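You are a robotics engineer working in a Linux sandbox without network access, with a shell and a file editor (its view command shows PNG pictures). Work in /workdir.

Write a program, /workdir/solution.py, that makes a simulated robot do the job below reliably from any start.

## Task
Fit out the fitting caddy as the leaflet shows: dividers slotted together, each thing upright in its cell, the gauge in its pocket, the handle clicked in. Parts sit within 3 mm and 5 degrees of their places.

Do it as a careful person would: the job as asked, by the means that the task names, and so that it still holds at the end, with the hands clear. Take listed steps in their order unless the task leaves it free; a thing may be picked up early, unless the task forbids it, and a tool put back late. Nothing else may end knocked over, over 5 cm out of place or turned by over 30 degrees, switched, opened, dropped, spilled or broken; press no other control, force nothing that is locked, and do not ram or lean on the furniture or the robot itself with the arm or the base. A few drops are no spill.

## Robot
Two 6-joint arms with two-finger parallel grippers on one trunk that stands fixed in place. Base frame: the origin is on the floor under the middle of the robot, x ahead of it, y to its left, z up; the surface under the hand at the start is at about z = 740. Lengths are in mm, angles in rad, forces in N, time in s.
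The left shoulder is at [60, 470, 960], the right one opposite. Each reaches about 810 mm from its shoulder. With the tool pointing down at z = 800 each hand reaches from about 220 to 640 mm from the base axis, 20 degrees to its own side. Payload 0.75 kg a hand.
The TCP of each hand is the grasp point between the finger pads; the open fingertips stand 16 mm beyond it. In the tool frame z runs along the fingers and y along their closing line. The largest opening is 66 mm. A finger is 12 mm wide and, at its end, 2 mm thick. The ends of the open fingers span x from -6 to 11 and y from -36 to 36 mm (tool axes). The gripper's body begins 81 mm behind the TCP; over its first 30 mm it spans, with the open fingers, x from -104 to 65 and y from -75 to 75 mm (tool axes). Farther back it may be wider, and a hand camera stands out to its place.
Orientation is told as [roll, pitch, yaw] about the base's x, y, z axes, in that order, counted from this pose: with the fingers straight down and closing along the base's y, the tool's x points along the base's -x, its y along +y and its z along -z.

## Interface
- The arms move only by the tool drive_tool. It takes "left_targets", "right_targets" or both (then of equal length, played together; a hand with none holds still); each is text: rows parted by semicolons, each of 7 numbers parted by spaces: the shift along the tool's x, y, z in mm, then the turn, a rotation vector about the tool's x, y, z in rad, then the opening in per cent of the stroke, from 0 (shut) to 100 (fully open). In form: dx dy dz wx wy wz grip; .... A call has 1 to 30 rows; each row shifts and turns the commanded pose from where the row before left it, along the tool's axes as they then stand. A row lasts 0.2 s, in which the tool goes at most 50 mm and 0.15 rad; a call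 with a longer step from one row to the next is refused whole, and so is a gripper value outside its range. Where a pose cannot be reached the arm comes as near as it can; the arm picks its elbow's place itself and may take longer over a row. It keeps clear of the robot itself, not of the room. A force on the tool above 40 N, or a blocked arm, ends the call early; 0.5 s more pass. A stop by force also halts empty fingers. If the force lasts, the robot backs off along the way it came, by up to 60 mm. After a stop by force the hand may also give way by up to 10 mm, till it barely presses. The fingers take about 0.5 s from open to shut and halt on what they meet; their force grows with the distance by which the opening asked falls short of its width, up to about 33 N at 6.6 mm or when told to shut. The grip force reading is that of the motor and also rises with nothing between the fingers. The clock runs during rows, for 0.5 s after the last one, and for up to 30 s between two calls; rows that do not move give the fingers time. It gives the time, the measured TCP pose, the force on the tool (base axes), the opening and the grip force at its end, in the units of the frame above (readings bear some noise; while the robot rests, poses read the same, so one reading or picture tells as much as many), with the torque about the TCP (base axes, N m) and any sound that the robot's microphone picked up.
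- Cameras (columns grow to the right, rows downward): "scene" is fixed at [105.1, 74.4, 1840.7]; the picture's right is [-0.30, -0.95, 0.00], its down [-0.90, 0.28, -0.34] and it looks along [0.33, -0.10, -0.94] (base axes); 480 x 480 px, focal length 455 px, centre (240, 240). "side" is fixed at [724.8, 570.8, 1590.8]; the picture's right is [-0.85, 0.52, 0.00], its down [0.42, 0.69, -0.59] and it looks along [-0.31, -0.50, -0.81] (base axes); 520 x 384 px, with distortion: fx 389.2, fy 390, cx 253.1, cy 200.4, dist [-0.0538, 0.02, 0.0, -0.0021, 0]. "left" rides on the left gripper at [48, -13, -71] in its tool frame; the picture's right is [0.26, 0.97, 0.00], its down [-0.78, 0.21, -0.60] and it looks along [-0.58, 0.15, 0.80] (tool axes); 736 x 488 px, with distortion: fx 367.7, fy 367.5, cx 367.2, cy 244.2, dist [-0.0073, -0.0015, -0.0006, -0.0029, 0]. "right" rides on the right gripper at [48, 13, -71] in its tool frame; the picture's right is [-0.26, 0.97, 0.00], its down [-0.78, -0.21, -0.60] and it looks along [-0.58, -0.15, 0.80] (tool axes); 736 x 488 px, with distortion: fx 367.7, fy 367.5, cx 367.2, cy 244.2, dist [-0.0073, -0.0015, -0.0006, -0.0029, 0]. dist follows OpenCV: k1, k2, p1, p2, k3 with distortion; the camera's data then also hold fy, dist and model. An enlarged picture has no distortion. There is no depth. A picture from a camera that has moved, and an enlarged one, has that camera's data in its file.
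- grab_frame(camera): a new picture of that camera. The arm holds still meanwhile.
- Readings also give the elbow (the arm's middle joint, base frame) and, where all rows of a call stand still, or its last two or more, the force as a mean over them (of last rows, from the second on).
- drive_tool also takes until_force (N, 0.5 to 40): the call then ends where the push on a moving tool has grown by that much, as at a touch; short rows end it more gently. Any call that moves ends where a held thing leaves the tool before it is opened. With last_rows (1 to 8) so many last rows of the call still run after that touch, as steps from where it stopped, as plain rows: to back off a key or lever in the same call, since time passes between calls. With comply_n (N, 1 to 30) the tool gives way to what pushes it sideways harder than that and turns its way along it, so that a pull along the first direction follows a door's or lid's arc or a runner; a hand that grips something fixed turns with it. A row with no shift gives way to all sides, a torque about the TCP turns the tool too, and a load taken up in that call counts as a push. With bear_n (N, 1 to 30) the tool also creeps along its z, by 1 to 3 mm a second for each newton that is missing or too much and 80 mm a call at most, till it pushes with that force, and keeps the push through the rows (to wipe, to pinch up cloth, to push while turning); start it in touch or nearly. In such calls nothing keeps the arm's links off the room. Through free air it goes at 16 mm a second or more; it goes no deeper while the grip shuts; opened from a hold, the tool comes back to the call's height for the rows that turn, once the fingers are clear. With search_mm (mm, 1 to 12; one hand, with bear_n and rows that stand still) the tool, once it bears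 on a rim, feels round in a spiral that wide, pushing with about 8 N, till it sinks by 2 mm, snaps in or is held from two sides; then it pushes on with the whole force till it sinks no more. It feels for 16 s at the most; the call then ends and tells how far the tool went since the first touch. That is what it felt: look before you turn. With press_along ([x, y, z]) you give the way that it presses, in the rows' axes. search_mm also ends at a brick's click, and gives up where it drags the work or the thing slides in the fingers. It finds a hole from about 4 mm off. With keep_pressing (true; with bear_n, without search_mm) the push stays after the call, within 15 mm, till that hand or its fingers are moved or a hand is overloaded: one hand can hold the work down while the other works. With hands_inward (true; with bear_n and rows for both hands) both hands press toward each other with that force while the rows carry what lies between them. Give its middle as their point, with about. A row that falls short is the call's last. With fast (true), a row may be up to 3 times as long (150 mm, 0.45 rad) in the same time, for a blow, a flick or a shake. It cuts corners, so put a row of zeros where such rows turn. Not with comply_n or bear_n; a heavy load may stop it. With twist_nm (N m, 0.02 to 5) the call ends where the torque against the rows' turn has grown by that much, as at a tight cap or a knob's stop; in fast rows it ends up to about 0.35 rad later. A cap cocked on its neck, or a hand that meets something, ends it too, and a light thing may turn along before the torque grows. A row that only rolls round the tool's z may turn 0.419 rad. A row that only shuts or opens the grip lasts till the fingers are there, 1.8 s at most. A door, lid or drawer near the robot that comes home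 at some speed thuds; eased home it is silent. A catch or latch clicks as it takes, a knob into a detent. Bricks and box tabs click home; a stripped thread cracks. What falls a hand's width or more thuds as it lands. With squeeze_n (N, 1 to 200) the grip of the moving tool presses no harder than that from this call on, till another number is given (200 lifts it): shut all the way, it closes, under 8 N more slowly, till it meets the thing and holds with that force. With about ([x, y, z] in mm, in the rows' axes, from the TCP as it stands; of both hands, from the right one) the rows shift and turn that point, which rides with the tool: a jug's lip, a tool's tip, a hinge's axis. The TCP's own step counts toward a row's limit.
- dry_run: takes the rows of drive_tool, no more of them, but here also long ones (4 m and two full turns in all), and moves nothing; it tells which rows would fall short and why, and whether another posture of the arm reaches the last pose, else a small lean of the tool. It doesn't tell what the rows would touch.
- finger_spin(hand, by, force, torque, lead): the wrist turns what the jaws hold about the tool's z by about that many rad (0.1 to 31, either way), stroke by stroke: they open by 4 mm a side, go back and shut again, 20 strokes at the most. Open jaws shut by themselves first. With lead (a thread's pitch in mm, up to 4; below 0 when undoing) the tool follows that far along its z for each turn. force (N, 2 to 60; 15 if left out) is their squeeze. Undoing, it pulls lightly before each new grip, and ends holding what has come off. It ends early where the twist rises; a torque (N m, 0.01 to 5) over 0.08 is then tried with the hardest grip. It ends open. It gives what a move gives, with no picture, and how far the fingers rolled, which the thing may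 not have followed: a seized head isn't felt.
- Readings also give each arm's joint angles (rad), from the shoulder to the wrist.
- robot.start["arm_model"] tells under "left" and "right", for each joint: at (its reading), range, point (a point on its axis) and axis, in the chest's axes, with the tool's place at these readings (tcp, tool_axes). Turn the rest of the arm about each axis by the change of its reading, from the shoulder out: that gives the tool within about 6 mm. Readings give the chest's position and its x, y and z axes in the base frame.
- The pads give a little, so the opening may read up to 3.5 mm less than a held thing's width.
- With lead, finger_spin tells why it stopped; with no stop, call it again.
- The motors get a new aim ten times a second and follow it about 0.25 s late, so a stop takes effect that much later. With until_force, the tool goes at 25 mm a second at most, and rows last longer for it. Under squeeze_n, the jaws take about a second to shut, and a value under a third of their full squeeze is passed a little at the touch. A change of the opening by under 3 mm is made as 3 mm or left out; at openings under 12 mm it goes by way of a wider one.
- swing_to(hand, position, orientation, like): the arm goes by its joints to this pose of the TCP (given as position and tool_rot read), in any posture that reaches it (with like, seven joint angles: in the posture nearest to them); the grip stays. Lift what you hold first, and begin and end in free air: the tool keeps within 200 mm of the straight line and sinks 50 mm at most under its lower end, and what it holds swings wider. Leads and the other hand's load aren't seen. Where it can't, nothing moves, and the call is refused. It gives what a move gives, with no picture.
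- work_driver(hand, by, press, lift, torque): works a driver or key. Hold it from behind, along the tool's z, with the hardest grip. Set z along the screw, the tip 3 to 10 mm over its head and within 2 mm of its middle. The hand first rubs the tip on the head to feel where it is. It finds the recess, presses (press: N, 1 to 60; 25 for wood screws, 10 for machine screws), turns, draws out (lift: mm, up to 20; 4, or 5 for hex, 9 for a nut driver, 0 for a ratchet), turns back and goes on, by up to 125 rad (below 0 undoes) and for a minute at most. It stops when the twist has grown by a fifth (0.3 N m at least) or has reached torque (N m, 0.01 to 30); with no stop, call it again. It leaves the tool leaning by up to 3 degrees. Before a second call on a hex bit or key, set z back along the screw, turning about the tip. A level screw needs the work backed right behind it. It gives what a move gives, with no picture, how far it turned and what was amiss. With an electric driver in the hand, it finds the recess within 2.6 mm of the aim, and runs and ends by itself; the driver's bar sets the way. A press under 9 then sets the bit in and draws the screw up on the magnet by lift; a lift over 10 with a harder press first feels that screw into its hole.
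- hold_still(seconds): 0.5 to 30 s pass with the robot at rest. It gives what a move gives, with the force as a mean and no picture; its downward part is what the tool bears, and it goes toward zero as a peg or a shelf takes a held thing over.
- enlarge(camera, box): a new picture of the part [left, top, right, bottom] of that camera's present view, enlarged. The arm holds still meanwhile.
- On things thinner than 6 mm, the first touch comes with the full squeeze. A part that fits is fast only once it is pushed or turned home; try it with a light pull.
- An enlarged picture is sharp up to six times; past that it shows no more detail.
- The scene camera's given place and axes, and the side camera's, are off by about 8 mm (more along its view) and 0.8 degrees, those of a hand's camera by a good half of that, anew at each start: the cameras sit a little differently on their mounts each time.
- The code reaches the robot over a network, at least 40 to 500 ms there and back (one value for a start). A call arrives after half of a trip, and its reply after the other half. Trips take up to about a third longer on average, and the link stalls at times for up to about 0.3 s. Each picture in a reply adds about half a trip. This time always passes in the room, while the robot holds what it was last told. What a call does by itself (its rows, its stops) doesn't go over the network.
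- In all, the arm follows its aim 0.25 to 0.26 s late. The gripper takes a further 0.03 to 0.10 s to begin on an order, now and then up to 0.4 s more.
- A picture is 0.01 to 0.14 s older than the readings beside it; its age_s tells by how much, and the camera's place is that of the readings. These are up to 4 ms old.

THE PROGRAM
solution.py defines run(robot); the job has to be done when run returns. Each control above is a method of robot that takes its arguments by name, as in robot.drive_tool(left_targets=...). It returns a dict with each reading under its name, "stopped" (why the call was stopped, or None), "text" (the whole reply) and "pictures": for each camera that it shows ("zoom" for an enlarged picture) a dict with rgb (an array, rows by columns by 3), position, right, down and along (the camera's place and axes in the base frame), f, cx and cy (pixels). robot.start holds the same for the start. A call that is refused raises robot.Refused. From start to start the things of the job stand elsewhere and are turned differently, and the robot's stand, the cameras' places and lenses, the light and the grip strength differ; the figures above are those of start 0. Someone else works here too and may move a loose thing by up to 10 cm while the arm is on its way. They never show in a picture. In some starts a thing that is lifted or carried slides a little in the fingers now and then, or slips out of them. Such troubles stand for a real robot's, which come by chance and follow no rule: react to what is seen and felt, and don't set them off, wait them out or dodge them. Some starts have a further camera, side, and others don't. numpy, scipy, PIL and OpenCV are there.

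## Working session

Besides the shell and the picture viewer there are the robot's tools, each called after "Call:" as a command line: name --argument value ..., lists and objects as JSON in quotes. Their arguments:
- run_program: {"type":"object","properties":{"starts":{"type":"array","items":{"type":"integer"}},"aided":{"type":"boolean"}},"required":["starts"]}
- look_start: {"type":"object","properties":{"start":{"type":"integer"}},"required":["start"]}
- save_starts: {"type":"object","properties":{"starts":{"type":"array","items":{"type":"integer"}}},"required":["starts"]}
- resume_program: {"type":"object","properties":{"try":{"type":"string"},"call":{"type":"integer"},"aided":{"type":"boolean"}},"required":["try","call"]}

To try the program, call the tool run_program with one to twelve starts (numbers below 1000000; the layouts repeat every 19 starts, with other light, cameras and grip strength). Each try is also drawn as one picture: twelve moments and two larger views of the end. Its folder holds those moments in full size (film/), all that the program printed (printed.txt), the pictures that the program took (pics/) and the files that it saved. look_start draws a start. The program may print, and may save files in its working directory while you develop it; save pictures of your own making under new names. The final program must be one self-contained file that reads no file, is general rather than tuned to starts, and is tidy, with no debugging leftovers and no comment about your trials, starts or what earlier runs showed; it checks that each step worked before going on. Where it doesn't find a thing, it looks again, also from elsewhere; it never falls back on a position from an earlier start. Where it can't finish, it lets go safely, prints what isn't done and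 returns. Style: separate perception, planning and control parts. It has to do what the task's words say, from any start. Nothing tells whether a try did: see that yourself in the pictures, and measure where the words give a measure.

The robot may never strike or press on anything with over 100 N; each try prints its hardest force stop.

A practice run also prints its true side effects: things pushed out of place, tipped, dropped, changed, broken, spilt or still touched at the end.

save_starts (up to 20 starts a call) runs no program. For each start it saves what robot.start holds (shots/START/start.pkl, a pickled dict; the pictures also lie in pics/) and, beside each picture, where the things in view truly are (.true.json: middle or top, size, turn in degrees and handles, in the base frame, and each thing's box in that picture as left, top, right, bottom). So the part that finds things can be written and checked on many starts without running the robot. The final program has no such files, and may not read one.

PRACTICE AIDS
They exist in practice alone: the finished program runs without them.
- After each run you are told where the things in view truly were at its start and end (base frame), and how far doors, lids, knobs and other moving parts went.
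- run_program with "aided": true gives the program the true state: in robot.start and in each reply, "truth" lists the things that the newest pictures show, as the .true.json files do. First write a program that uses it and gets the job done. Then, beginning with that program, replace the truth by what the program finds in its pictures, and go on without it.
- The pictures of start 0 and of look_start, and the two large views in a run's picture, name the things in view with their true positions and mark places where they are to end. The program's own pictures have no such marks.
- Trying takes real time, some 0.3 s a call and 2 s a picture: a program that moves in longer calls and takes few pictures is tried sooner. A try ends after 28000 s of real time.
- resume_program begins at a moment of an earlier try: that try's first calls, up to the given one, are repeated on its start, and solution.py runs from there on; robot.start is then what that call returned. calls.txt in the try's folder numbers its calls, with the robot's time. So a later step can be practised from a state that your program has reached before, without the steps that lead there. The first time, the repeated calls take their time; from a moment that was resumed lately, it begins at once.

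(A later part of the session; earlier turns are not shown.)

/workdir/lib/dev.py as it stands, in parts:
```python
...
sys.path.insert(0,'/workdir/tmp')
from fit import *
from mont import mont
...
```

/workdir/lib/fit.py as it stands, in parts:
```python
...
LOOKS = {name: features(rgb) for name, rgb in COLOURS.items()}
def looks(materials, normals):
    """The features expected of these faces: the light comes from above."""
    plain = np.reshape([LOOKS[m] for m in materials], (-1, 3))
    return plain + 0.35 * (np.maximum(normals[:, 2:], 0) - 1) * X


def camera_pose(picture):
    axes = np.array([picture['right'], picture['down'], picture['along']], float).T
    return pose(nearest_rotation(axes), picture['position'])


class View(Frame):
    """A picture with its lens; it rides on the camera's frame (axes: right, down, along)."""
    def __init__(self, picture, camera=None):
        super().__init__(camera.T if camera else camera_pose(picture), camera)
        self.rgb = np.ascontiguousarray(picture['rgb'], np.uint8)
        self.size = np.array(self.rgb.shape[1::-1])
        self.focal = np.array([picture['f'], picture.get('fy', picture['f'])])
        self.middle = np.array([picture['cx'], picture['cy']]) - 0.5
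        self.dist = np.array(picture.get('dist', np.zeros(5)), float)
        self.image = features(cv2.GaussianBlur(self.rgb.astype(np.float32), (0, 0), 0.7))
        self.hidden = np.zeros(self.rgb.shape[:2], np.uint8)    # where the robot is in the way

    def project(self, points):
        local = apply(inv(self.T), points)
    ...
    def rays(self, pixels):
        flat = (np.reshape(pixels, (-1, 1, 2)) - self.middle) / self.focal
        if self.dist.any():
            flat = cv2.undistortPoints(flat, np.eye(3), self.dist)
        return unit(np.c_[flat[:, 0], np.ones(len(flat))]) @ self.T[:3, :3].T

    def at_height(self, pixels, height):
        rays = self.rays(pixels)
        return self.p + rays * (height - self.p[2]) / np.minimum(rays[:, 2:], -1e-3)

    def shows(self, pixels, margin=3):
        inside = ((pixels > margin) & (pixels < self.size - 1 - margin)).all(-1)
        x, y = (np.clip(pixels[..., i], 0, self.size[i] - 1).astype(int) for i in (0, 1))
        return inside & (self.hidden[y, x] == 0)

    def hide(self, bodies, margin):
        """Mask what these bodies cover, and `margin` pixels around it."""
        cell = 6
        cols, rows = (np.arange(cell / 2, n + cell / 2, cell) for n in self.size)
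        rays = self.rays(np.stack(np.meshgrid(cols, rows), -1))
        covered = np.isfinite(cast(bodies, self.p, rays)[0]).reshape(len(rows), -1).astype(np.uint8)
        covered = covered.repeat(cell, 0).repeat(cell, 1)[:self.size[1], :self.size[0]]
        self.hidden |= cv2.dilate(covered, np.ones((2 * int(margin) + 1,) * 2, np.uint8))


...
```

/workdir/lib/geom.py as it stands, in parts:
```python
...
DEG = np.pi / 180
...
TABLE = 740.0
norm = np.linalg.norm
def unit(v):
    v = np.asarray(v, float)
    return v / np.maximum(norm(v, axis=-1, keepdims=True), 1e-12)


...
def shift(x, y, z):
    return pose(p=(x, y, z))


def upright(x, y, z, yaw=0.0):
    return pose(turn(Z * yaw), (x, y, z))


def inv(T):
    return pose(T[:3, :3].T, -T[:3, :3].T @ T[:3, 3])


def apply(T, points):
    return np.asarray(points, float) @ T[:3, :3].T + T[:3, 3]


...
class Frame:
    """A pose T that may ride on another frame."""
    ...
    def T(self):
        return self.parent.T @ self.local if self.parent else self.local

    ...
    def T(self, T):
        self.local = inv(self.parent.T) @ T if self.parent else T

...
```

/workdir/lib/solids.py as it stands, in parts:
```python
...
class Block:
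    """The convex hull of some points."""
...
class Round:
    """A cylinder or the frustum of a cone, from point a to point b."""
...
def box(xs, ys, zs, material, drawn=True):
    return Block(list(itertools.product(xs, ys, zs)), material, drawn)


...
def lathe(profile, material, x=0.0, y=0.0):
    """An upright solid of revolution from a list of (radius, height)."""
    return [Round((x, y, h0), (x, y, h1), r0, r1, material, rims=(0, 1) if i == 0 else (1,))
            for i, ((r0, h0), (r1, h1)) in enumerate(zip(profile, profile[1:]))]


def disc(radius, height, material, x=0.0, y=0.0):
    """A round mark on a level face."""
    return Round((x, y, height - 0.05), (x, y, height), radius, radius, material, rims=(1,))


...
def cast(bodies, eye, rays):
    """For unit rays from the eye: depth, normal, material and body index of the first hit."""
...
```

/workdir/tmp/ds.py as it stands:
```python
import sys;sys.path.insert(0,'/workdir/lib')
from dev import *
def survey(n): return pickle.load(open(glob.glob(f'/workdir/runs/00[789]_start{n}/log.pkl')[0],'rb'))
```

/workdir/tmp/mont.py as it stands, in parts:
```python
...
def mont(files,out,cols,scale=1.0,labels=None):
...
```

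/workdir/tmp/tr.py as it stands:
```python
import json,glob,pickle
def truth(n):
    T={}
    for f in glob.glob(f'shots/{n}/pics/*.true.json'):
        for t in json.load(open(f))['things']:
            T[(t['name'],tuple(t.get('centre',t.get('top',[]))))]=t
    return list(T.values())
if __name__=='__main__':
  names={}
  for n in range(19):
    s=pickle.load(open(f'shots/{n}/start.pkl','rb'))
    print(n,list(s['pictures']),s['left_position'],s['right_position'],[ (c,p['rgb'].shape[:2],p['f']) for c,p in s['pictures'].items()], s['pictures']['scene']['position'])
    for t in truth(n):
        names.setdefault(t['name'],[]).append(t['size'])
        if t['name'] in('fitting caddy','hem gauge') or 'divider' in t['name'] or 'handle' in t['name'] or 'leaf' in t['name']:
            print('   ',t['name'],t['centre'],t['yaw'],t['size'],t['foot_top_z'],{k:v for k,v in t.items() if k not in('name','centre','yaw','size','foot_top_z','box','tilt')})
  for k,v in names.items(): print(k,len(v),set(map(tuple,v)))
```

View /workdir/tmp/a.png

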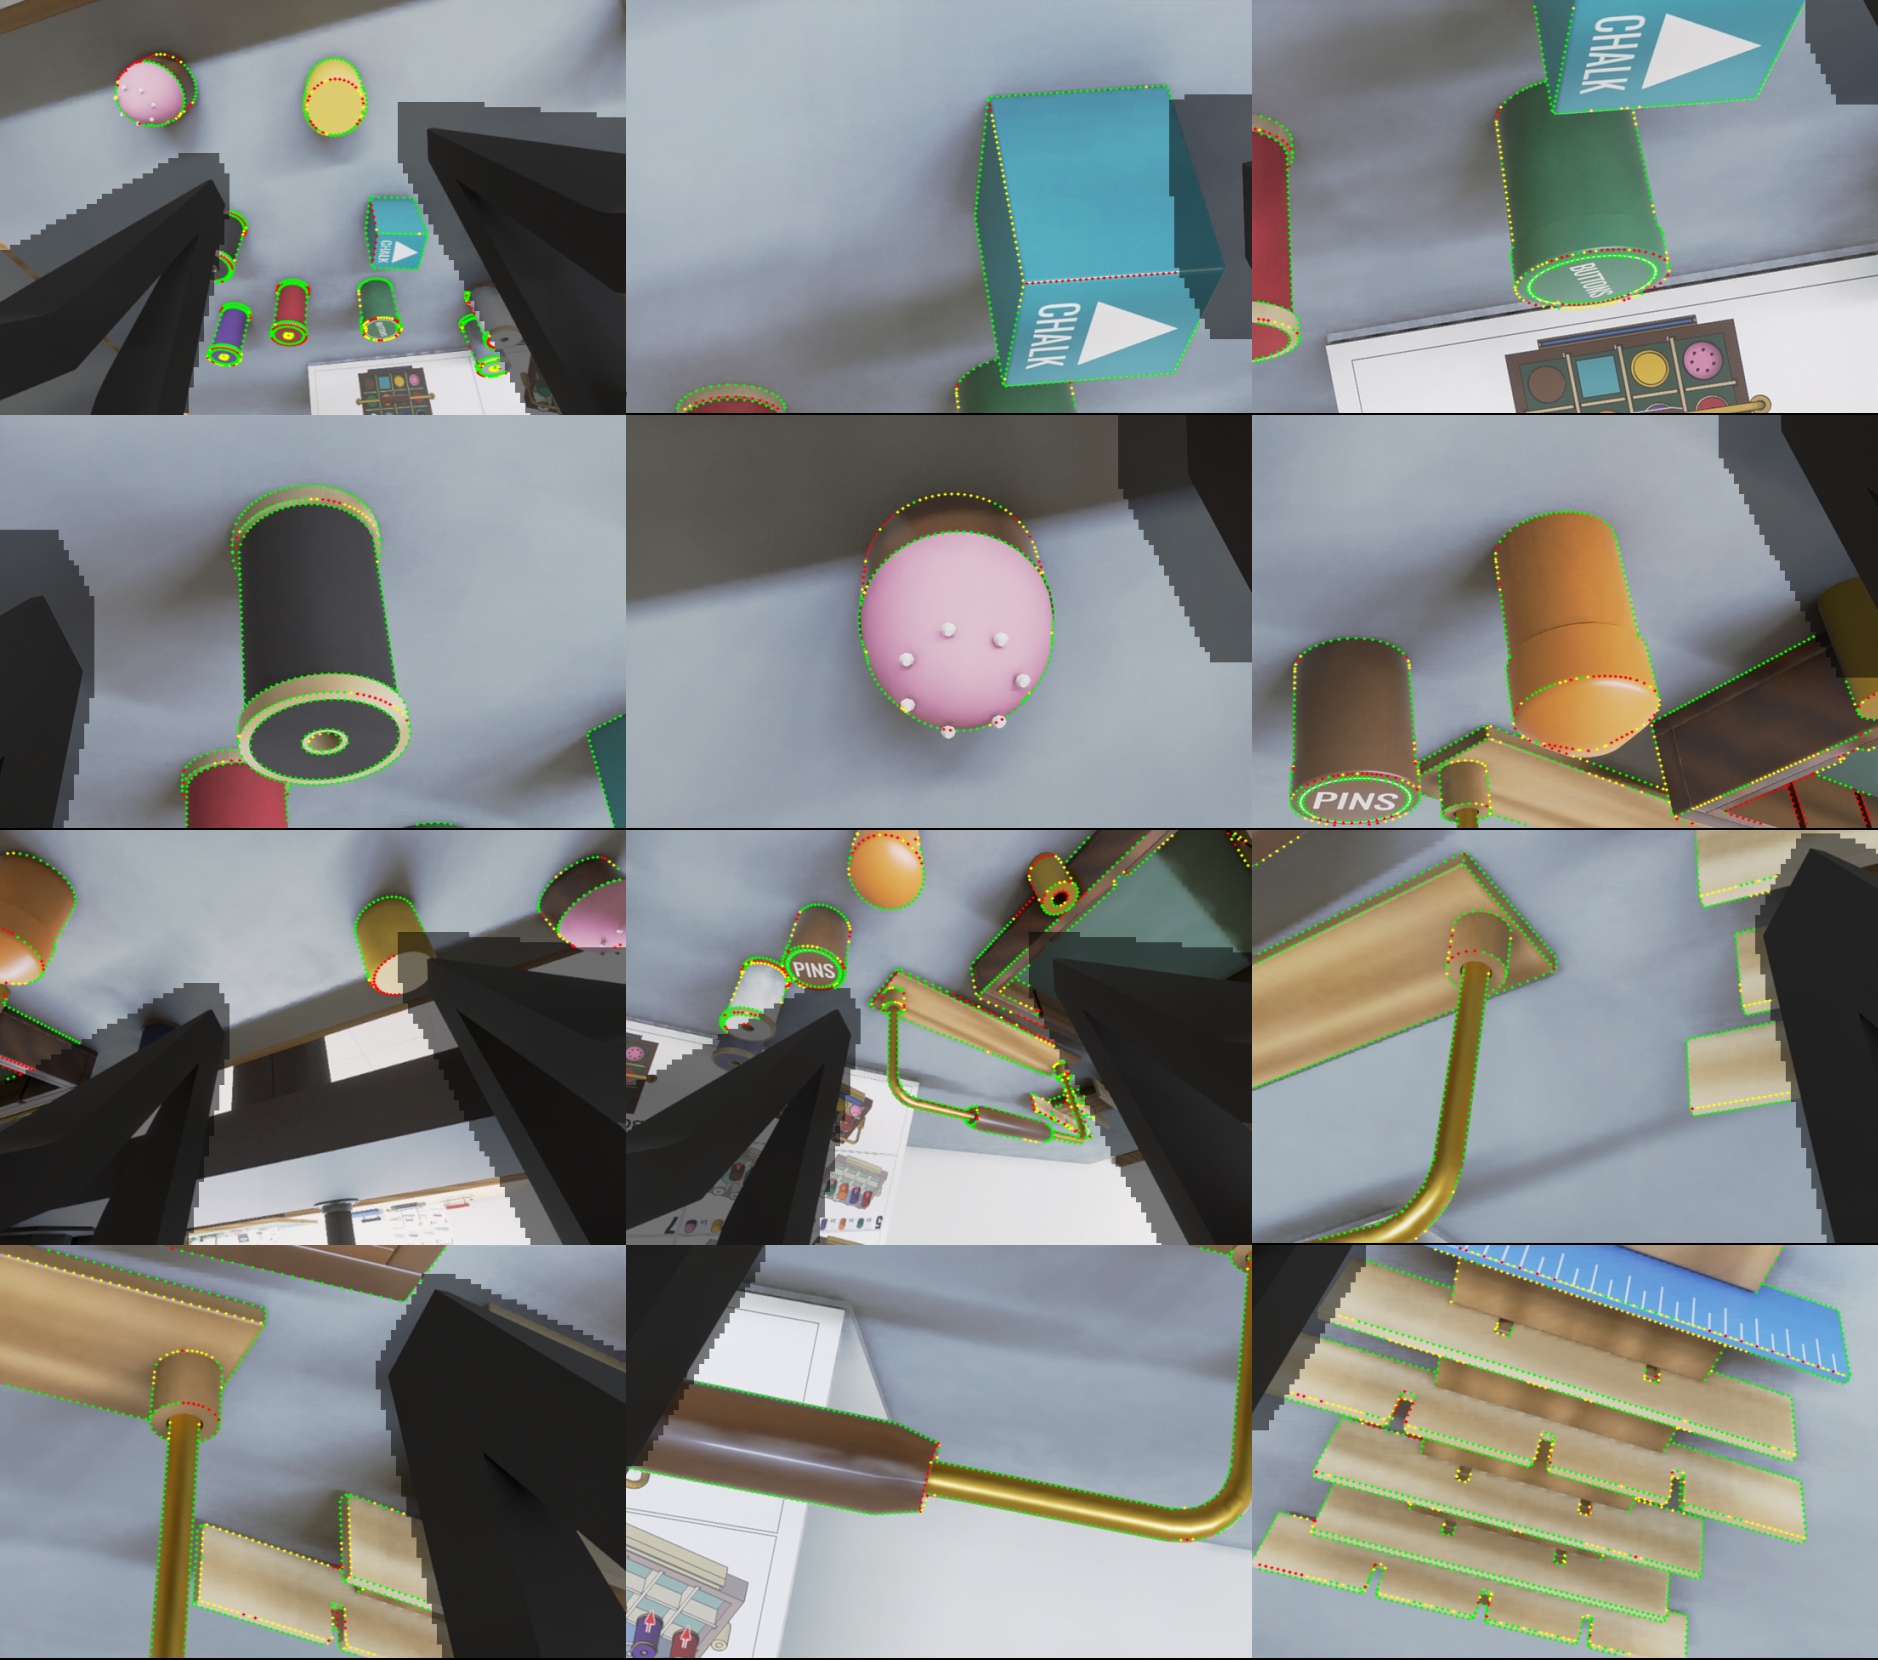

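```bash
cd /workdir && cat > lib/parts.py <<'E'
from solids import *

# ======================================================================================
# The kit: colours and shapes of its parts, and where the leaflet puts them.
# Each part's frame lies in the middle of its foot, with x along its length.
# ======================================================================================

COLOURS = dict(table=(140, 150, 165), robot=(45, 45, 48), finger=(48, 48, 52), walnut=(95, 65, 50),
               felt=(62, 100, 85), brass=(170, 130, 40), hole=(50, 32, 10), maple=(200, 178, 135),
               oak=(165, 122, 75), gauge=(75, 130, 205), beige=(215, 190, 145), black=(45, 43, 48),
               blue=(60, 80, 160), grey=(140, 143, 158), white=(225, 222, 220), red=(180, 50, 58),
               purple=(110, 65, 160), orange=(225, 130, 50), green=(65, 130, 85), pink=(220, 150, 185),
               yellow=(220, 190, 70), teal=(50, 140, 160), brown=(115, 80, 60))

FLOOR, RIM = 6.0, 36.0                  # heights of the caddy's floor and walls
LONG_SLOTS, SHORT_SLOTS = (-26, 26), (-52, 0, 52)
SOCKET = 124.0                          # half the span of the handle's legs
BAR = 99.0                              # from the ends of the legs to the bar's axis


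def comb(half_length, half_thickness, low, high, cuts, material, flip=None):
    """The teeth that remain of a strip along x between notches with chamfered mouths."""
    teeth = []
    for a, b in zip((None, *cuts), (*cuts, None)):
        outline = []
        for cut, side in ((a, 1), (b, -1)):
            if cut is None:
                outline += [(-side * half_length, low), (-side * half_length, high)]
            else:
                outline += [(cut + side * 2.55, low), (cut + side * 2.55, high - 2.7), (cut + side * 3.6, high)]
        teeth.append([(x, y, z if flip is None else flip - z) for x, z in outline for y in half_thickness])
    return teeth


def divider_solids(half_length, cuts, notches_up):
    back = box((-half_length, half_length), (-2, 2), (0, 13.7) if notches_up else (14.3, 28), 'maple')
    return [back] + [Block(t, 'maple') for t in comb(half_length, (-2, 2), 13.7, 28, cuts, 'maple', None if notches_up else 28)]


def caddy_solids():
    solids = [box((-106, 106), (-80, 80), (0, FLOOR), 'felt', drawn=False)]
    for s in (-1, 1):
        solids += [box((-114, 114), (s * 80, s * 88), (0, RIM), 'walnut'), box((s * 106, s * 114), (-80, 80), (0, RIM), 'walnut')]
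        solids += [Block(t, 'walnut') for t in comb(106, (s * 76, s * 80), FLOOR, RIM, SHORT_SLOTS, 'walnut')]
        solids += [Block(np.array(t)[:, [1, 0, 2]], 'walnut') for t in comb(76, (s * 102, s * 106), FLOOR, RIM, LONG_SLOTS, 'walnut')]
        solids += lathe([(10, 5), (10, RIM)], 'brass', s * SOCKET) + [disc(4.5, RIM + 0.02, 'hole', s * SOCKET)]
        solids.append(box((s * 75.8, s * 79.5), (-95.4, -90.8), (5, 34), 'brass'))
    return solids + [box((-79.5, 79.5), ys, (5, 34), 'brass') for ys in ((-98, -95.4), (-90.8, -88))]


def handle_solids():
    solids = [Round((-40, 0, BAR), (40, 0, BAR), 10.2, 10.2, 'walnut', rims=())]
    bend = [(SOCKET - 17.5 + 17.5 * np.cos(a), BAR - 17.5 + 17.5 * np.sin(a)) for a in np.linspace(0, np.pi / 2, 4)]
    path = [(SOCKET, 0), *bend, (49.7, BAR)]
    for s in (-1, 1):
        solids += [Round((s * a[0], 0, a[1]), (s * b[0], 0, b[1]), 3.67, 3.67, 'brass', rims=() if a[1] else (0,))
                   for a, b in zip(path, path[1:])]
        solids.append(Round((s * 40, 0, BAR), (s * 49.7, 0, BAR), 10.2, 7.7, 'walnut', rims=(1,)))
    return solids


def stand_solids():
    return [box((-135, 135), (-25, 25), (0, 5), 'oak')] + [
        solid for s in (-1, 1) for solid in lathe([(8.9, 5), (8.9, 22)], 'oak', s * SOCKET)]


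def reel_solids(colour):
    return (lathe([(17, 0), (17, 4.2)], 'beige') + lathe([(15.5, 4.2), (15.5, 50.8)], colour)
            + lathe([(17, 50.8), (17, 55)], 'beige')
            + [disc(14.8, 55.02, colour), disc(4.6, 55.04, 'beige'), disc(3.2, 55.06, 'hole')])


def pot_solids(colour, lid_radius, height):
    return (lathe([(18, 0), (18, height - 9)], colour) + lathe([(lid_radius, height - 9), (lid_radius, height)], colour)
            + [disc(16.2, height + 0.02, 'white'), disc(15, height + 0.04, colour)])


THING_SOLIDS = {
    **{f'{colour} reel': reel_solids(colour) for colour in ('black', 'blue', 'grey', 'white', 'red', 'purple')},
    'needle case': lathe([(16.3, 0), (16.3, 34)], 'orange') + lathe([(17.5, 34), (17.5, 49.3), (4, 57)], 'orange'),
    'button pot': pot_solids('green', 19, 48),
    'pincushion': lathe([(19.3, 0), (19.3, 23)], 'walnut') + lathe([(19.3, 23), (17.7, 33), (14.1, 40.8), (4, 45.5)], 'pink'),
    'yellow pot': lathe([(18.8, 0), (18.8, 39), (16.4, 44)], 'yellow'),
    'chalk box': [box((-18.7, 18.7), (-18.7, 18.7), (0, 47.5), 'teal')],
    'pin pot': pot_solids('brown', 18.6, 44)}


def finger_solids(gap, material='finger'):
    corners = [(-1.1, 0, 15.9), (8.8, 0, 15.9), (-1.1, 1.4, 15.9), (8.8, 1.4, 15.9),
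               (-22, 5.5, -45), (20.4, 6.7, -45), (-14, 27.6, -45), (21.2, 27.6, -45)]
    out = []
    for side in (-1, 1):
        blade = Block([(x, side * (y + gap / 2), z) for x, y, z in corners], material)
        blade.edges = blade.points[[[0, 1], [0, 4], [1, 5], [3, 7]]]
        out += [blade, Block([(x, side * (y + gap / 2), z) for x, y, z in
                              [(-22, 5.5, -45), (25, 6, -45), (-14, 28, -45), (25, 28, -45),
                               (-34, 7, -81), (34, 7, -81), (-30, 42, -81), (34, 42, -81), (30, 7, -54), (30, 34, -54)]], 'robot', False)]
    return out
E
python - <<'E'
import sys;sys.path.insert(0,'tmp')
from ds import *
L=survey(19)
ims=[]
for e in L[1:]:
    if e[0]=='frame': ims.append(e[-1]['rgb'][...,::-1])
mont(ims,'tmp/a.png',2,1.8)
E
```

```text
(no output)
```

View /workdir/tmp/a.png

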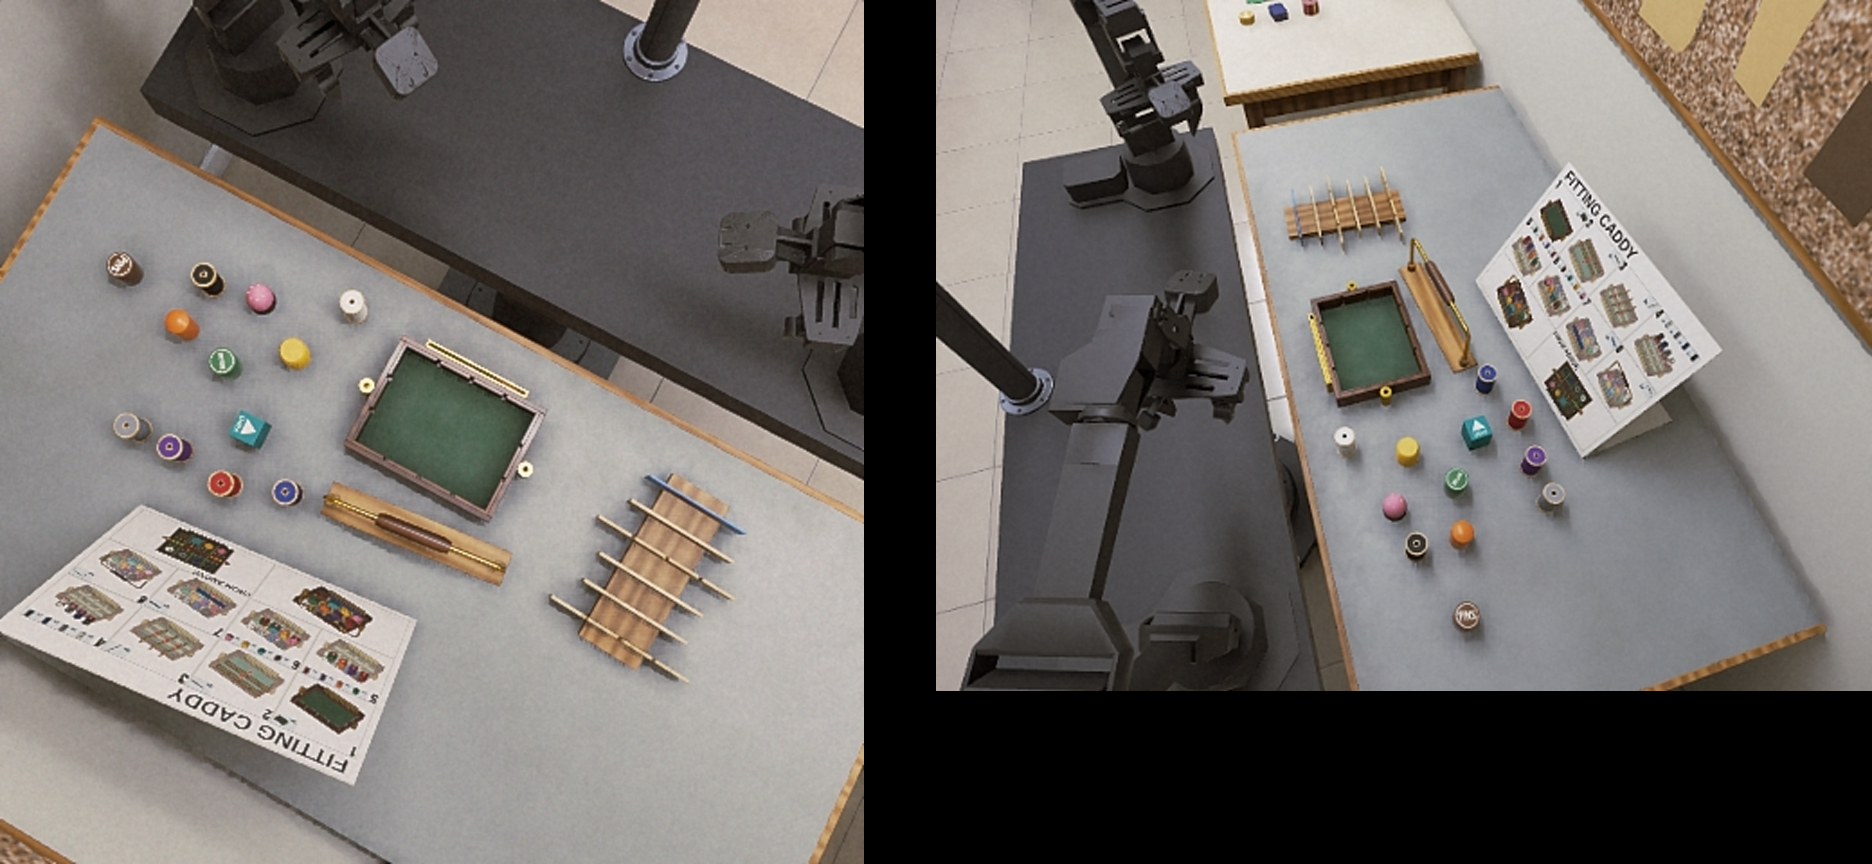

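```bash
cd /workdir && python - <<'E'
import sys;sys.path.insert(0,'tmp')
from ds import *
L=survey(19)
a,b=[View(e[-1]) for e in L if e[0]=='frame']
def tri(p,q):
    A=np.zeros((3,3));c=np.zeros(3)
    for v,u in((a,np.array(p)/1.8-.2),(b,(np.array(q)-[936,0])/1.8-.2)):
        d=v.rays(u)[0];M=np.eye(3)-np.outer(d,d);A+=M;c+=M@v.p
    return np.linalg.solve(A,c)
print('leaf',tri((140,505),(1585,457)),tri((417,621),(1477,279)),tri((354,784),(1567,163)),tri((0,632),(1722,351)))
print('sock',tri((366,385),(1386,393)),tri((525,469),(1352,286)))
print('pole',tri((655,52),(1026,392)))
print('table',a.at_height(np.array([[95,120],[864,510],[0,270],[864,760]])/1.8,740), b.at_height((np.array([[1232,132],[1500,86],[1826,626]])-[936,0])/1.8,740))
for z in(820,835,860): print('platform',z,a.at_height(np.array([[141,88],[864,450]])/1.8,z),b.at_height((np.array([[1212,128],[1310,650]])-[936,0])/1.8,z))
E
```

```text
leaf [ 696.59 -330.97  721.29] [649.79  97.6  721.59] [798.1  111.28 985.35] [ 850.71 -310.65  977.05]
sock [ 390.19 -124.53  744.95] [388.91 131.25 745.88]
pole [-220.38   15.31  804.02]
table [[ 228.69 -674.59  740.  ]
 [ 211.31  580.38  740.  ]
 [ 492.77 -676.95  740.  ]
 [ 519.48  722.2   740.  ]] [[ 218.15  689.24  740.  ]
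 [ 934.19  686.35  740.  ]
 [ 936.37 -696.42  740.  ]]
platform 820 [[ 178.3  -591.37  820.  ]
 [ 161.15  510.41  820.  ]] [[ 179.2   608.09  820.  ]
 [ 178.58 -516.18  820.  ]]
platform 835 [[ 183.15 -582.24  835.  ]
 [ 166.25  503.96  835.  ]] [[ 180.64  587.26  835.  ]
 [ 180.03 -517.87  835.  ]]
platform 860 [[ 191.24 -567.03  860.  ]
 [ 174.74  493.22  860.  ]] [[ 183.04  552.56  860.  ]
 [ 182.44 -520.7   860.  ]]
```

```bash
cd /workdir && cat > lib/parts.py <<'E'
from solids import *

# ======================================================================================
# The kit: colours and shapes of its parts, and where the leaflet puts them.
# Each part's frame lies in the middle of its foot, with x along its length.
# ======================================================================================

COLOURS = dict(table=(140, 150, 165), robot=(45, 45, 48), finger=(48, 48, 52), walnut=(95, 65, 50),
               felt=(62, 100, 85), brass=(170, 130, 40), hole=(50, 32, 10), maple=(200, 178, 135),
               oak=(165, 122, 75), gauge=(75, 130, 205), beige=(215, 190, 145), black=(45, 43, 48),
               blue=(60, 80, 160), grey=(140, 143, 158), white=(225, 222, 220), red=(180, 50, 58),
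               purple=(110, 65, 160), orange=(225, 130, 50), green=(65, 130, 85), pink=(220, 150, 185),
               yellow=(220, 190, 70), teal=(50, 140, 160), brown=(115, 80, 60), paper=(235, 235, 240))

FLOOR, RIM = 6.0, 36.0                  # heights of the caddy's floor and walls
LONG_SLOTS, SHORT_SLOTS = (-26, 26), (-52, 0, 52)
SOCKET = 124.0                          # half the span of the handle's legs
BAR = 99.0                              # from the ends of the legs to the bar's axis


def comb(half_length, ys, low, high, cuts):
    """Corners of the teeth that remain of a strip along x between notches with chamfered mouths."""
    neck = high - np.copysign(2.7, high - low)
    teeth = []
    for a, b in zip((None, *cuts), (*cuts, None)):
        outline = []
        for cut, side in ((a, 1), (b, -1)):
            if cut is None:
                outline += [(-side * half_length, low), (-side * half_length, high)]
            else:
                outline += [(cut + side * 2.55, low), (cut + side * 2.55, neck), (cut + side * 3.6, high)]
        teeth.append(np.array([(x, y, z) for x, z in outline for y in ys]))
    return teeth


def divider_solids(half_length, cuts, back, notch, mouth):
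    return [box((-half_length, half_length), (-2, 2), (back, notch), 'maple')] + [
        Block(tooth, 'maple') for tooth in comb(half_length, (-2, 2), notch, mouth, cuts)]


def caddy_solids():
    solids = [box((-106, 106), (-80, 80), (0, FLOOR), 'felt', drawn=False)]
    for s in (-1, 1):
        solids += [box((-114, 114), (s * 80, s * 88), (0, RIM), 'walnut'),
                   box((s * 106, s * 114), (-80, 80), (0, RIM), 'walnut'),
                   box((s * 75.8, s * 79.5), (-95.4, -90.8), (5, 34), 'brass'),
                   *lathe([(10, 5), (10, RIM)], 'brass', s * SOCKET), disc(4.5, RIM + 0.02, 'hole', s * SOCKET)]
        solids += [Block(t, 'walnut') for t in comb(106, (s * 76, s * 80), FLOOR, RIM, SHORT_SLOTS)]
        solids += [Block(t[:, [1, 0, 2]], 'walnut') for t in comb(76, (s * 102, s * 106), FLOOR, RIM, LONG_SLOTS)]
    return solids + [box((-79.5, 79.5), ys, (5, 34), 'brass') for ys in ((-98, -95.4), (-90.8, -88))]


def handle_solids():
    solids = [Round((-40, 0, BAR), (40, 0, BAR), 10.2, 10.2, 'walnut', rims=())]
    bend = [(SOCKET - 17.5 + 17.5 * np.cos(a), BAR - 17.5 + 17.5 * np.sin(a)) for a in np.linspace(0, np.pi / 2, 4)]
    path = [(SOCKET, 0), *bend, (49.7, BAR)]
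    for s in (-1, 1):
        solids += [Round((s * a[0], 0, a[1]), (s * b[0], 0, b[1]), 3.67, 3.67, 'brass', rims=() if a[1] else (0,))
                   for a, b in zip(path, path[1:])]
        solids.append(Round((s * 40, 0, BAR), (s * 49.7, 0, BAR), 10.2, 7.7, 'walnut', rims=(1,)))
    return solids


def reel_solids(colour):
    return (lathe([(17, 0), (17, 4.2)], 'beige') + lathe([(15.5, 4.2), (15.5, 50.8)], colour)
            + lathe([(17, 50.8), (17, 55)], 'beige')
            + [disc(14.8, 55.02, colour), disc(4.6, 55.04, 'beige'), disc(3.2, 55.06, 'hole')])


def pot_solids(colour, lid_radius, height):
    return (lathe([(18, 0), (18, height - 9)], colour) + lathe([(lid_radius, height - 9), (lid_radius, height)], colour)
            + [disc(16.2, height + 0.02, 'white'), disc(15, height + 0.04, colour)])


def finger_solids(gap, material='finger'):
    """In the tool's frame: each finger's blade, and the carriage behind it."""
    blade = [(-1.1, 0, 15.9), (8.8, 0, 15.9), (-1.1, 1.4, 15.9), (8.8, 1.4, 15.9),
             (-22, 5.5, -45), (20.4, 6.7, -45), (-14, 27.6, -45), (21.2, 27.6, -45)]
    carriage = [(-22, 5.5, -45), (25, 6, -45), (-14, 28, -45), (25, 28, -45), (30, 7, -54), (30, 34, -54),
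                (-34, 7, -81), (34, 7, -81), (-30, 42, -81), (34, 42, -81)]
    solids = []
    for side in (-1, 1):
        solids += [Block([(x, side * (y + gap / 2), z) for x, y, z in corners], kind, drawn=False)
                   for corners, kind in ((blade, material), (carriage, 'robot'))]
        solids[-2].edges = solids[-2].points[[[0, 1], [0, 4], [1, 5], [3, 7]]]
    return solids


class Part(Body):
    """A body with its size, the turn after which it looks the same (0: round), and its place
    in the caddy's frame."""

    def __init__(self, name, solids, size, period, place=None):
        super().__init__(name, solids)
        self.length, self.width, self.height = size
        self.period, self.place = period, place


class Kit:
    """All parts; `steps` lists the loose ones in the leaflet's order."""

    def __init__(self):
        self.caddy = Part('caddy', caddy_solids(), (268, 196, RIM), 2 * np.pi)
        self.rack = Part('rack', [box((-45, 45), (-130, 130), (0, 13.6), 'oak')], (211, 260, 34), 2 * np.pi)
        bosses = [solid for s in (-1, 1) for solid in lathe([(8.9, 5), (8.9, 22)], 'oak', s * SOCKET)]
        self.stand = Part('stand', [box((-135, 135), (-25, 25), (0, 5), 'oak'), *bosses], (270, 50, 5), np.pi)
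        sheet = Block([(x, y + d, z) for x in (-213, 213) for y, z in ((0, 0), (150, 260)) for d in (0, 3)], 'paper')
        self.leaflet = Part('leaflet', [sheet], (426, 300, 0), 2 * np.pi)
        longs = [Part(f'long divider {i + 1}', divider_solids(105.5, SHORT_SLOTS, 0, 13.7, 28), (211, 4, 28), np.pi,
                      shift(0, y, FLOOR)) for i, y in enumerate(LONG_SLOTS)]
        shorts = [Part(f'short divider {i + 1}', divider_solids(79.5, LONG_SLOTS, 28, 14.3, 0), (159, 4, 28), np.pi,
                       upright(x, 0, FLOOR, np.pi / 2)) for i, x in enumerate(SHORT_SLOTS)]
        self.gauge = Part('gauge', [box((-75, 75), (-1.5, 1.5), (0, 32), 'gauge')], (150, 3, 32), np.pi, shift(0, -93, 7))
        self.handle = Part('handle', handle_solids(), (255, 20, BAR + 10), np.pi, shift(0, 0, 10))
        reels = [(f'{colour} reel', reel_solids(colour), 34, 55) for colour in 'black blue grey white red purple'.split()]
        others = [
            ('needle case', lathe([(16.3, 0), (16.3, 34)], 'orange') + lathe([(17.5, 34), (17.5, 49.3), (4, 57)], 'orange'), 35, 57),
            ('button pot', pot_solids('green', 19, 48), 38, 48),
            ('pincushion', lathe([(19.3, 0), (19.3, 23)], 'walnut')
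             + lathe([(19.3, 23), (17.7, 33), (14.1, 40.8), (4, 45.5)], 'pink'), 38.6, 45),
            ('yellow pot', lathe([(18.8, 0), (18.8, 39), (16.4, 44)], 'yellow'), 37.6, 44),
            ('chalk box', [box((-18.7, 18.7), (-18.7, 18.7), (0, 47.5), 'teal')], 37.4, 47.5),
            ('pin pot', pot_solids('brown', 18.6, 44), 37.2, 44)]
        cells = [shift(x, y, FLOOR) for y in (52, 0, -52) for x in (-78, -26, 26, 78)]
        self.things = [Part(name, solids, (width, width, height), np.pi / 2 * (name == 'chalk box'), cell)
                       for (name, solids, width, height), cell in zip(reels + others, cells)]
        self.dividers = longs + shorts
        self.plates = [self.gauge, shorts[0], longs[0], shorts[1], shorts[2], longs[1]]
        for slot, plate in enumerate(self.plates):
            plate.parent, plate.local = self.rack, shift(0, 42 * slot - 105, 6)
        self.handle.parent, self.handle.local = self.stand, shift(0, 0, 5)
        self.steps = self.dividers + self.things + [self.gauge, self.handle]
        self.parts = [self.caddy, self.rack, self.stand, self.leaflet] + self.steps
E
cat > lib/find.py <<'E'
from fit import *

# ======================================================================================
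# Perception 2: finding a part anywhere on the table.
# ======================================================================================

AREA = np.array([[190.0, -680.0], [900.0, 660.0]])      # where the table may be
FLAT = [0, 1, 5]                                        # the twists of a thing that stays on it


def colour_match(view, bodies, scene):
    """How well the colours on the bodies' visible faces agree with the picture (0 to 1), and
    the share of their faces that is in sight."""
    centres = np.concatenate([apply(b.T, b.centres) for b in bodies])
    radius = min(b.radius for b in bodies) * view.focal[0] / norm(centres[0] - view.p)
    reach = np.concatenate([b.radii for b in bodies]) * view.focal[0] / norm(centres - view.p, axis=1)
    pixels = view.project(centres)
    low, high = (pixels - reach[:, None]).min(0), (pixels + reach[:, None]).max(0)
    grid = low + np.random.default_rng(0).random((900 if radius > 0.3 * (high - low).max() and bodies[0].radius < 60 else 3000, 2)) * (high - low)
    rays = view.rays(grid)
    depth, normal, material, _ = cast(bodies, view.p, rays)
    on = np.flatnonzero(np.isfinite(depth))
    seen = on[view.shows(grid[on], 0) & (cast(scene, view.p, rays[on])[0] > depth[on] - 0.5)]
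    if len(seen) < 12:
        return 0.0, 0.0
    expected = looks(material[seen], normal[seen])
    error = view.image[grid[seen, 1].astype(int), grid[seen, 0].astype(int)] - view.tint() - expected
    vivid = norm(expected[:, 1:] - LOOKS['table'][1:], axis=1)
    misfit = (error[:, 0] / (0.55 - 0.3 * normal[seen, 2].clip(0))) ** 2 + (norm(error[:, 1:], axis=1) / (0.09 + 0.25 * vivid)) ** 2
    return np.exp(-0.5 * misfit).mean(), len(seen) / len(on)


def top_view(views, height, cell):
    """The views' features on a level grid (rows along x, columns along y); later views win."""
    grid = np.stack(np.meshgrid(*(np.arange(a, b, cell) for a, b in AREA.T), [height], indexing='ij'), -1)[:, :, 0]
    plan = np.zeros(grid.shape, np.float32) + LOOKS['table']
    for view in views:
        pixels = view.project(grid)
        seen = view.shows(pixels) & ((grid - view.p) @ view.T[:3, 2] > 20)
        plan[seen] = cv2.remap(view.image, pixels.astype(np.float32), None, cv2.INTER_LINEAR)[seen] - view.tint()
    return plan


def candidates(bodies, views, rest, yaws, count):
    """Poses for bodies[0] (the others ride on it) where the table looks most like it from above.
    `rest` is its pose when it rests at the origin."""
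    root, kept = bodies[0], bodies[0].local
    root.T = rest
    half = max(norm(apply(b.T, b.centre)[:2]) + b.radius for b in bodies) + 6
    cell = 2.0 if half < 70 else 4.0
    span = cell * np.arange(-int(half / cell), int(half / cell) + 1)
    eye = 1e5 * Z
    rays = unit(np.stack(np.meshgrid(span, span, [0], indexing='ij'), -1).reshape(-1, 3) - eye)
    depth, normal, material, _ = cast(bodies, eye, rays)
    root.local = kept
    solid = np.isfinite(depth)
    height = np.median(eye[2] + (depth * rays[:, 2])[solid])
    weights = np.array([1, 2, 2], np.float32)
    pattern = ((looks(material, normal) - LOOKS['table']) * weights).astype(np.float32).reshape(len(span), -1, 3)
    mask = cv2.dilate(solid.reshape(len(span), -1).astype(np.float32), np.ones((5, 5)))
    plan = (top_view(views, TABLE + height, cell) - LOOKS['table']) * weights
    plan[..., 0] = plan[..., 0].clip(-1.2, None)
    plan, pattern = (cv2.GaussianBlur(a, (0, 0), 0.8) for a in (plan, pattern))
    plan = np.pad(plan, [[len(span) // 2] * 2] * 2 + [[0, 0]])
    energy, scores = (plan ** 2).sum(2), []
    for yaw in yaws:
        spin = cv2.getRotationMatrix2D((len(span) // 2,) * 2, yaw / DEG, 1)
        turned, within = (cv2.warpAffine(a, spin, (len(span),) * 2) for a in (pattern, mask))
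        both = cv2.matchTemplate(plan, turned, cv2.TM_CCORR)
        scores.append(2 * both / (cv2.matchTemplate(energy, within, cv2.TM_CCORR) + (turned ** 2).sum()))
    best, which = np.max(scores, 0), np.argmax(scores, 0)
    found = []
    for _ in range(count):
        i, j = np.unravel_index(best.argmax(), best.shape)
        found.append((best[i, j], upright(*(AREA[0] + cell * np.array([i, j])), TABLE, yaws[which[i, j]]) @ rest))
        cv2.circle(best, (int(j), int(i)), int(0.6 * half / cell), -1, -1)
    return found
E
python - <<'E'
s=open('lib/fit.py').read()
s=s.replace('''    def hide(self''','''    def tint(self):
        """What light and exposure add to the features, judged by the table top."""
        if self.added is None:
            pixels = np.stack(np.meshgrid(*(np.arange(4, n - 4, 9) for n in self.size)), -1).reshape(-1, 2)
            x, y, _ = self.at_height(pixels, TABLE).T
            excess = self.image[pixels[:, 1], pixels[:, 0]] - LOOKS['table']
            likely = self.shows(pixels) & (norm(excess[:, 1:], axis=1) < 0.22) & (excess[:, 0] > -0.9)
            weight = likely * np.where((abs(x - 450) < 200) & (abs(y) < 600), 1, 0.05) + 1e-6
            self.added = np.quantile(excess, 0.5, axis=0, weights=weight, method='inverted_cdf')
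        return self.added

    def hide(self''')
s=s.replace("where the robot is in the way\n","where the robot is in the way\n        self.added = None\n")
open('lib/fit.py','w').write(s)
E
sed -i 's/^from fit import \*/from find import */' lib/dev.py
cat > tmp/t_cand.py <<'E'
import sys;sys.path.insert(0,'tmp')
from ds import *
from tr import truth
K=Kit();ims=[]
for n in range(19,38):
    L=survey(n);sc=Frame(camera_pose(L[1][-1]));V=[View(L[1][-1],sc)]+[View(e[-1],sc) for e in L if e[0]=='zoom']
    t=time.time();out=[]
    im=top_view(V,790,2.);im=np.exp(im@np.linalg.inv(np.array([[0.3, 1, 0], [0.5, -1, 1], [0.2, 0, -1]])))-14;im=np.ascontiguousarray(im.clip(0,255).astype(np.uint8)[...,::-1])
    for p in K.things+[K.caddy,K.rack,K.stand,K.leaflet]:
        bs=[p]+[b for b in K.plates if b.parent is p]
        yaws=np.arange(0,p.period,(15 if p.length<50 else 6)*DEG) if p.period else [0]
        c=candidates(bs,V,np.eye(4),yaws,2);out.append('%.2f/%.2f'%(c[0][0],c[1][0]))
        u=((c[0][1][:2,3]-AREA[0])/2)[::-1].astype(int);cv2.putText(im,p.name[:4],tuple(u),0,.4,(0,0,255),1)
    print(n,' '.join(out).replace('0.','.'),round(time.time()-t,1));ims.append(im)
mont(ims[:12],'tmp/a.png',3,.95)
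E
python tmp/t_cand.py
```

```text
Traceback (most recent call last):
  File "/workdir/tmp/t_cand.py", line 6, in <module>
    L=survey(n);sc=Frame(camera_pose(L[1][-1]));V=[View(L[1][-1],sc)]+[View(e[-1],sc) for e in L if e[0]=='zoom']
                         ~~~~~~~~~~~^^^^^^^^^^
  File "/workdir/lib/fit.py", line 24, in camera_pose
    axes = np.array([picture['right'], picture['down'], picture['along']], float).T
                     ~~~~~~~^^^^^^^^^
KeyError: 'right'
```

View /workdir/tmp/a.png

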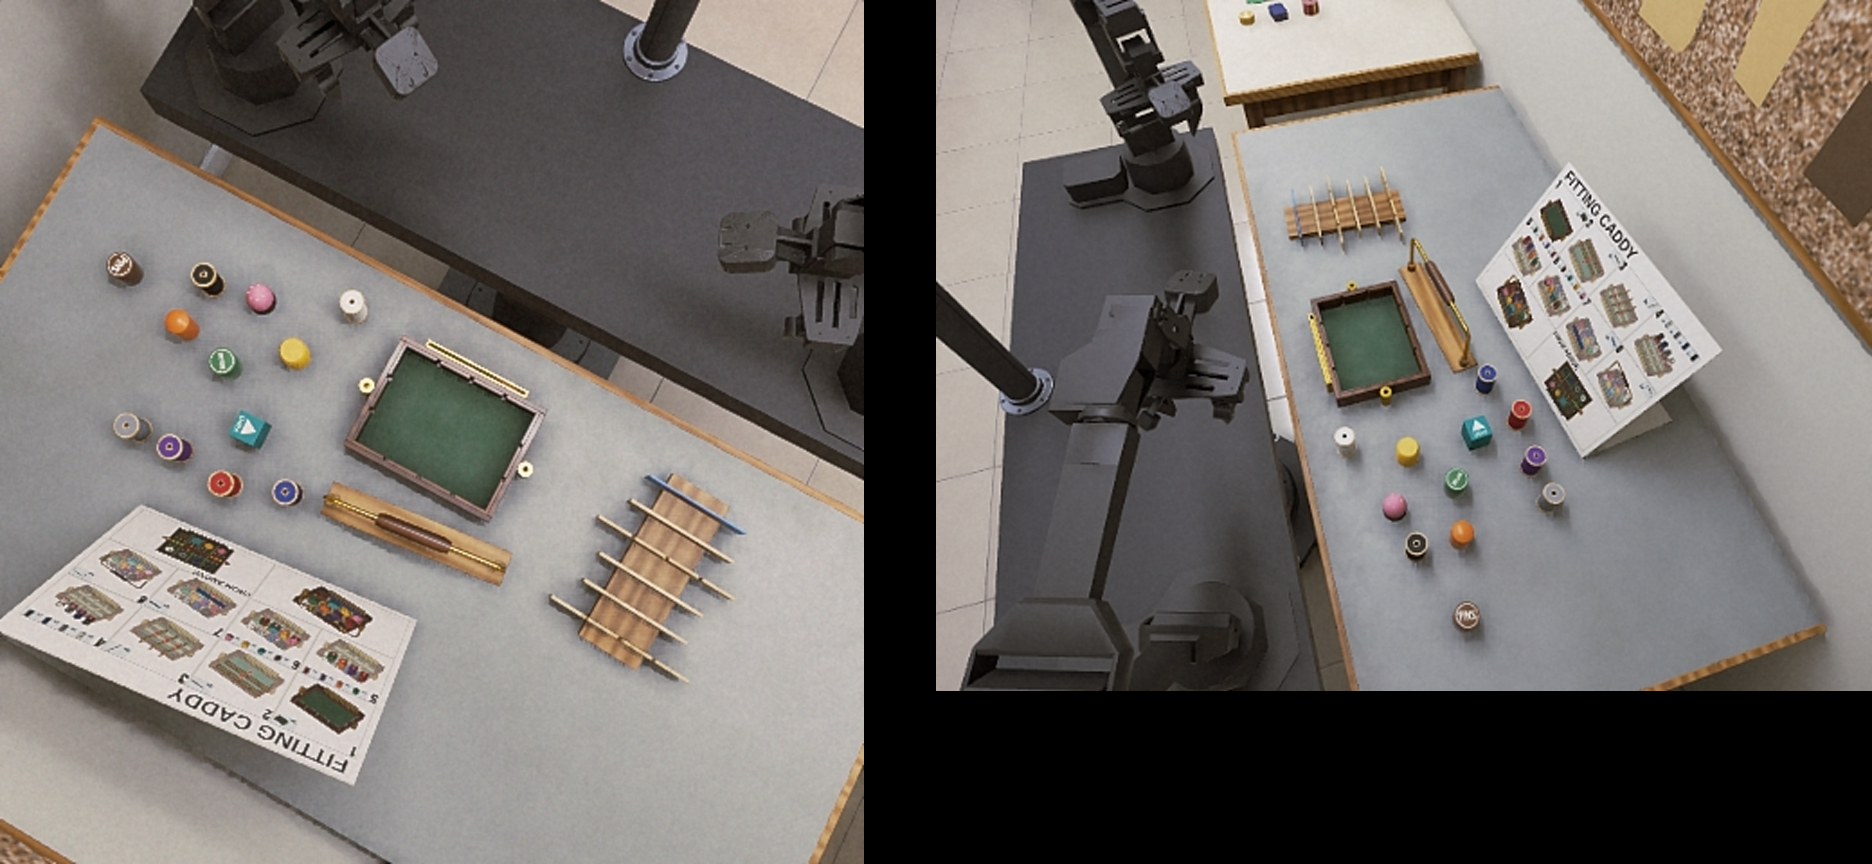

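```bash
cd /workdir && cat >> tmp/ds.py <<'E'
def scene_views(n):
    L=survey(n);fr=[e[-1] for e in L if e[0]=='frame'][0];sc=Frame(camera_pose(fr))
    return L,sc,[View(fr,sc)]+[View(e[-1],sc) for e in L if e[0]=='zoom']
def unfeat(im): return np.ascontiguousarray((np.exp(im@np.linalg.inv(np.array([[0.3, 1, 0], [0.5, -1, 1], [0.2, 0, -1]])))-14).clip(0,255).astype(np.uint8)[...,::-1])
E
sed -i 's/^    L=survey(n);sc=.*/    L,sc,V=scene_views(n)/' tmp/t_cand.py; python tmp/t_cand.py
```

```text
19 .82/.75 .89/.59 .68/.66 .81/.68 .90/.57 .86/.56 .93/.85 .77/.73 .87/.63 .92/.86 .81/.52 .84/.81 .84/.45 .79/.63 .91/.80 .53/.45 4.7
20 .83/.75 .87/.62 .71/.64 .80/.70 .89/.56 .88/.67 .92/.86 .82/.71 .88/.62 .92/.86 .86/.76 .83/.82 .88/.43 .85/.78 .90/.84 .60/.53 4.6
21 .82/.76 .88/.60 .75/.55 .86/.72 .89/.61 .86/.60 .94/.84 .81/.73 .95/.63 .90/.86 .79/.49 .83/.81 .88/.47 .89/.83 .94/.87 .68/.61 4.5
22 .84/.75 .89/.60 .68/.61 .79/.67 .91/.71 .87/.56 .92/.85 .84/.71 .89/.60 .92/.85 .84/.68 .82/.82 .86/.50 .85/.81 .94/.84 .50/.47 4.5
23 .82/.77 .89/.61 .71/.62 .84/.76 .92/.74 .90/.78 .91/.87 .82/.76 .88/.63 .89/.88 .89/.76 .87/.84 .86/.43 .89/.84 .96/.86 .54/.52 4.5
24 .81/.74 .92/.59 .69/.56 .87/.70 .93/.62 .87/.61 .96/.85 .81/.73 .92/.68 .93/.87 .78/.60 .81/.80 .88/.51 .84/.79 .92/.84 .77/.69 4.5
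25 .81/.73 .87/.62 .62/.59 .86/.73 .91/.70 .89/.60 .96/.85 .73/.72 .87/.61 .93/.87 .79/.69 .79/.78 .82/.47 .79/.68 .90/.81 .77/.64 4.6
26 .81/.76 .89/.62 .64/.57 .82/.71 .91/.59 .89/.66 .93/.84 .80/.74 .91/.66 .91/.85 .79/.71 .82/.81 .88/.47 .90/.80 .92/.87 .58/.57 4.6
27 .83/.79 .88/.60 .73/.56 .86/.74 .91/.61 .88/.60 .92/.85 .80/.74 .89/.60 .91/.84 .85/.77 .84/.83 .89/.50 .88/.78 .91/.86 .50/.46 4.5
28 .80/.73 .89/.61 .60/.58 .82/.73 .90/.61 .87/.62 .96/.88 .78/.74 .92/.68 .97/.88 .78/.58 .83/.81 .85/.49 .82/.67 .91/.83 .73/.70 4.5
29 .82/.76 .86/.58 .75/.57 .83/.73 .90/.62 .86/.61 .94/.84 .82/.74 .90/.65 .91/.85 .80/.54 .81/.81 .89/.49 .86/.78 .92/.85 .73/.63 4.6
30 .81/.76 .78/.59 .66/.54 .88/.73 .83/.61 .87/.60 .95/.84 .80/.73 .89/.72 .90/.88 .83/.66 .82/.81 .86/.53 .86/.79 .95/.83 .64/.63 4.6
31 .84/.75 .89/.61 .68/.66 .79/.70 .91/.63 .89/.61 .91/.84 .69/.68 .85/.62 .91/.84 .73/.62 .83/.82 .82/.46 .74/.63 .85/.76 .75/.67 4.5
32 .81/.72 .90/.59 .69/.54 .86/.68 .90/.62 .87/.59 .97/.85 .77/.74 .95/.62 .93/.88 .75/.54 .82/.81 .88/.50 .88/.81 .92/.87 .77/.70 4.5
33 .80/.79 .88/.62 .64/.55 .88/.74 .90/.63 .89/.60 .94/.84 .81/.73 .88/.62 .91/.85 .80/.63 .82/.82 .85/.51 .86/.78 .92/.86 .69/.60 4.6
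34 .81/.74 .89/.60 .74/.56 .85/.70 .89/.61 .86/.62 .93/.85 .80/.75 .89/.61 .93/.85 .77/.63 .80/.80 .89/.46 .88/.81 .93/.87 .77/.70 4.6
35 .81/.74 .88/.59 .64/.57 .87/.73 .90/.64 .86/.58 .95/.86 .74/.73 .86/.60 .95/.85 .63/.45 .82/.81 .82/.48 .79/.65 .89/.81 .73/.70 4.6
36 .84/.80 .91/.61 .68/.58 .87/.73 .92/.82 .89/.72 .91/.91 .78/.73 .89/.61 .89/.83 .81/.54 .83/.80 .87/.47 .85/.84 .96/.85 .65/.58 4.6
37 .81/.71 .86/.60 .61/.57 .77/.73 .91/.62 .87/.59 .96/.84 .77/.75 .87/.66 .94/.88 .64/.47 .80/.79 .84/.50 .80/.67 .92/.81 .73/.68 4.4
```

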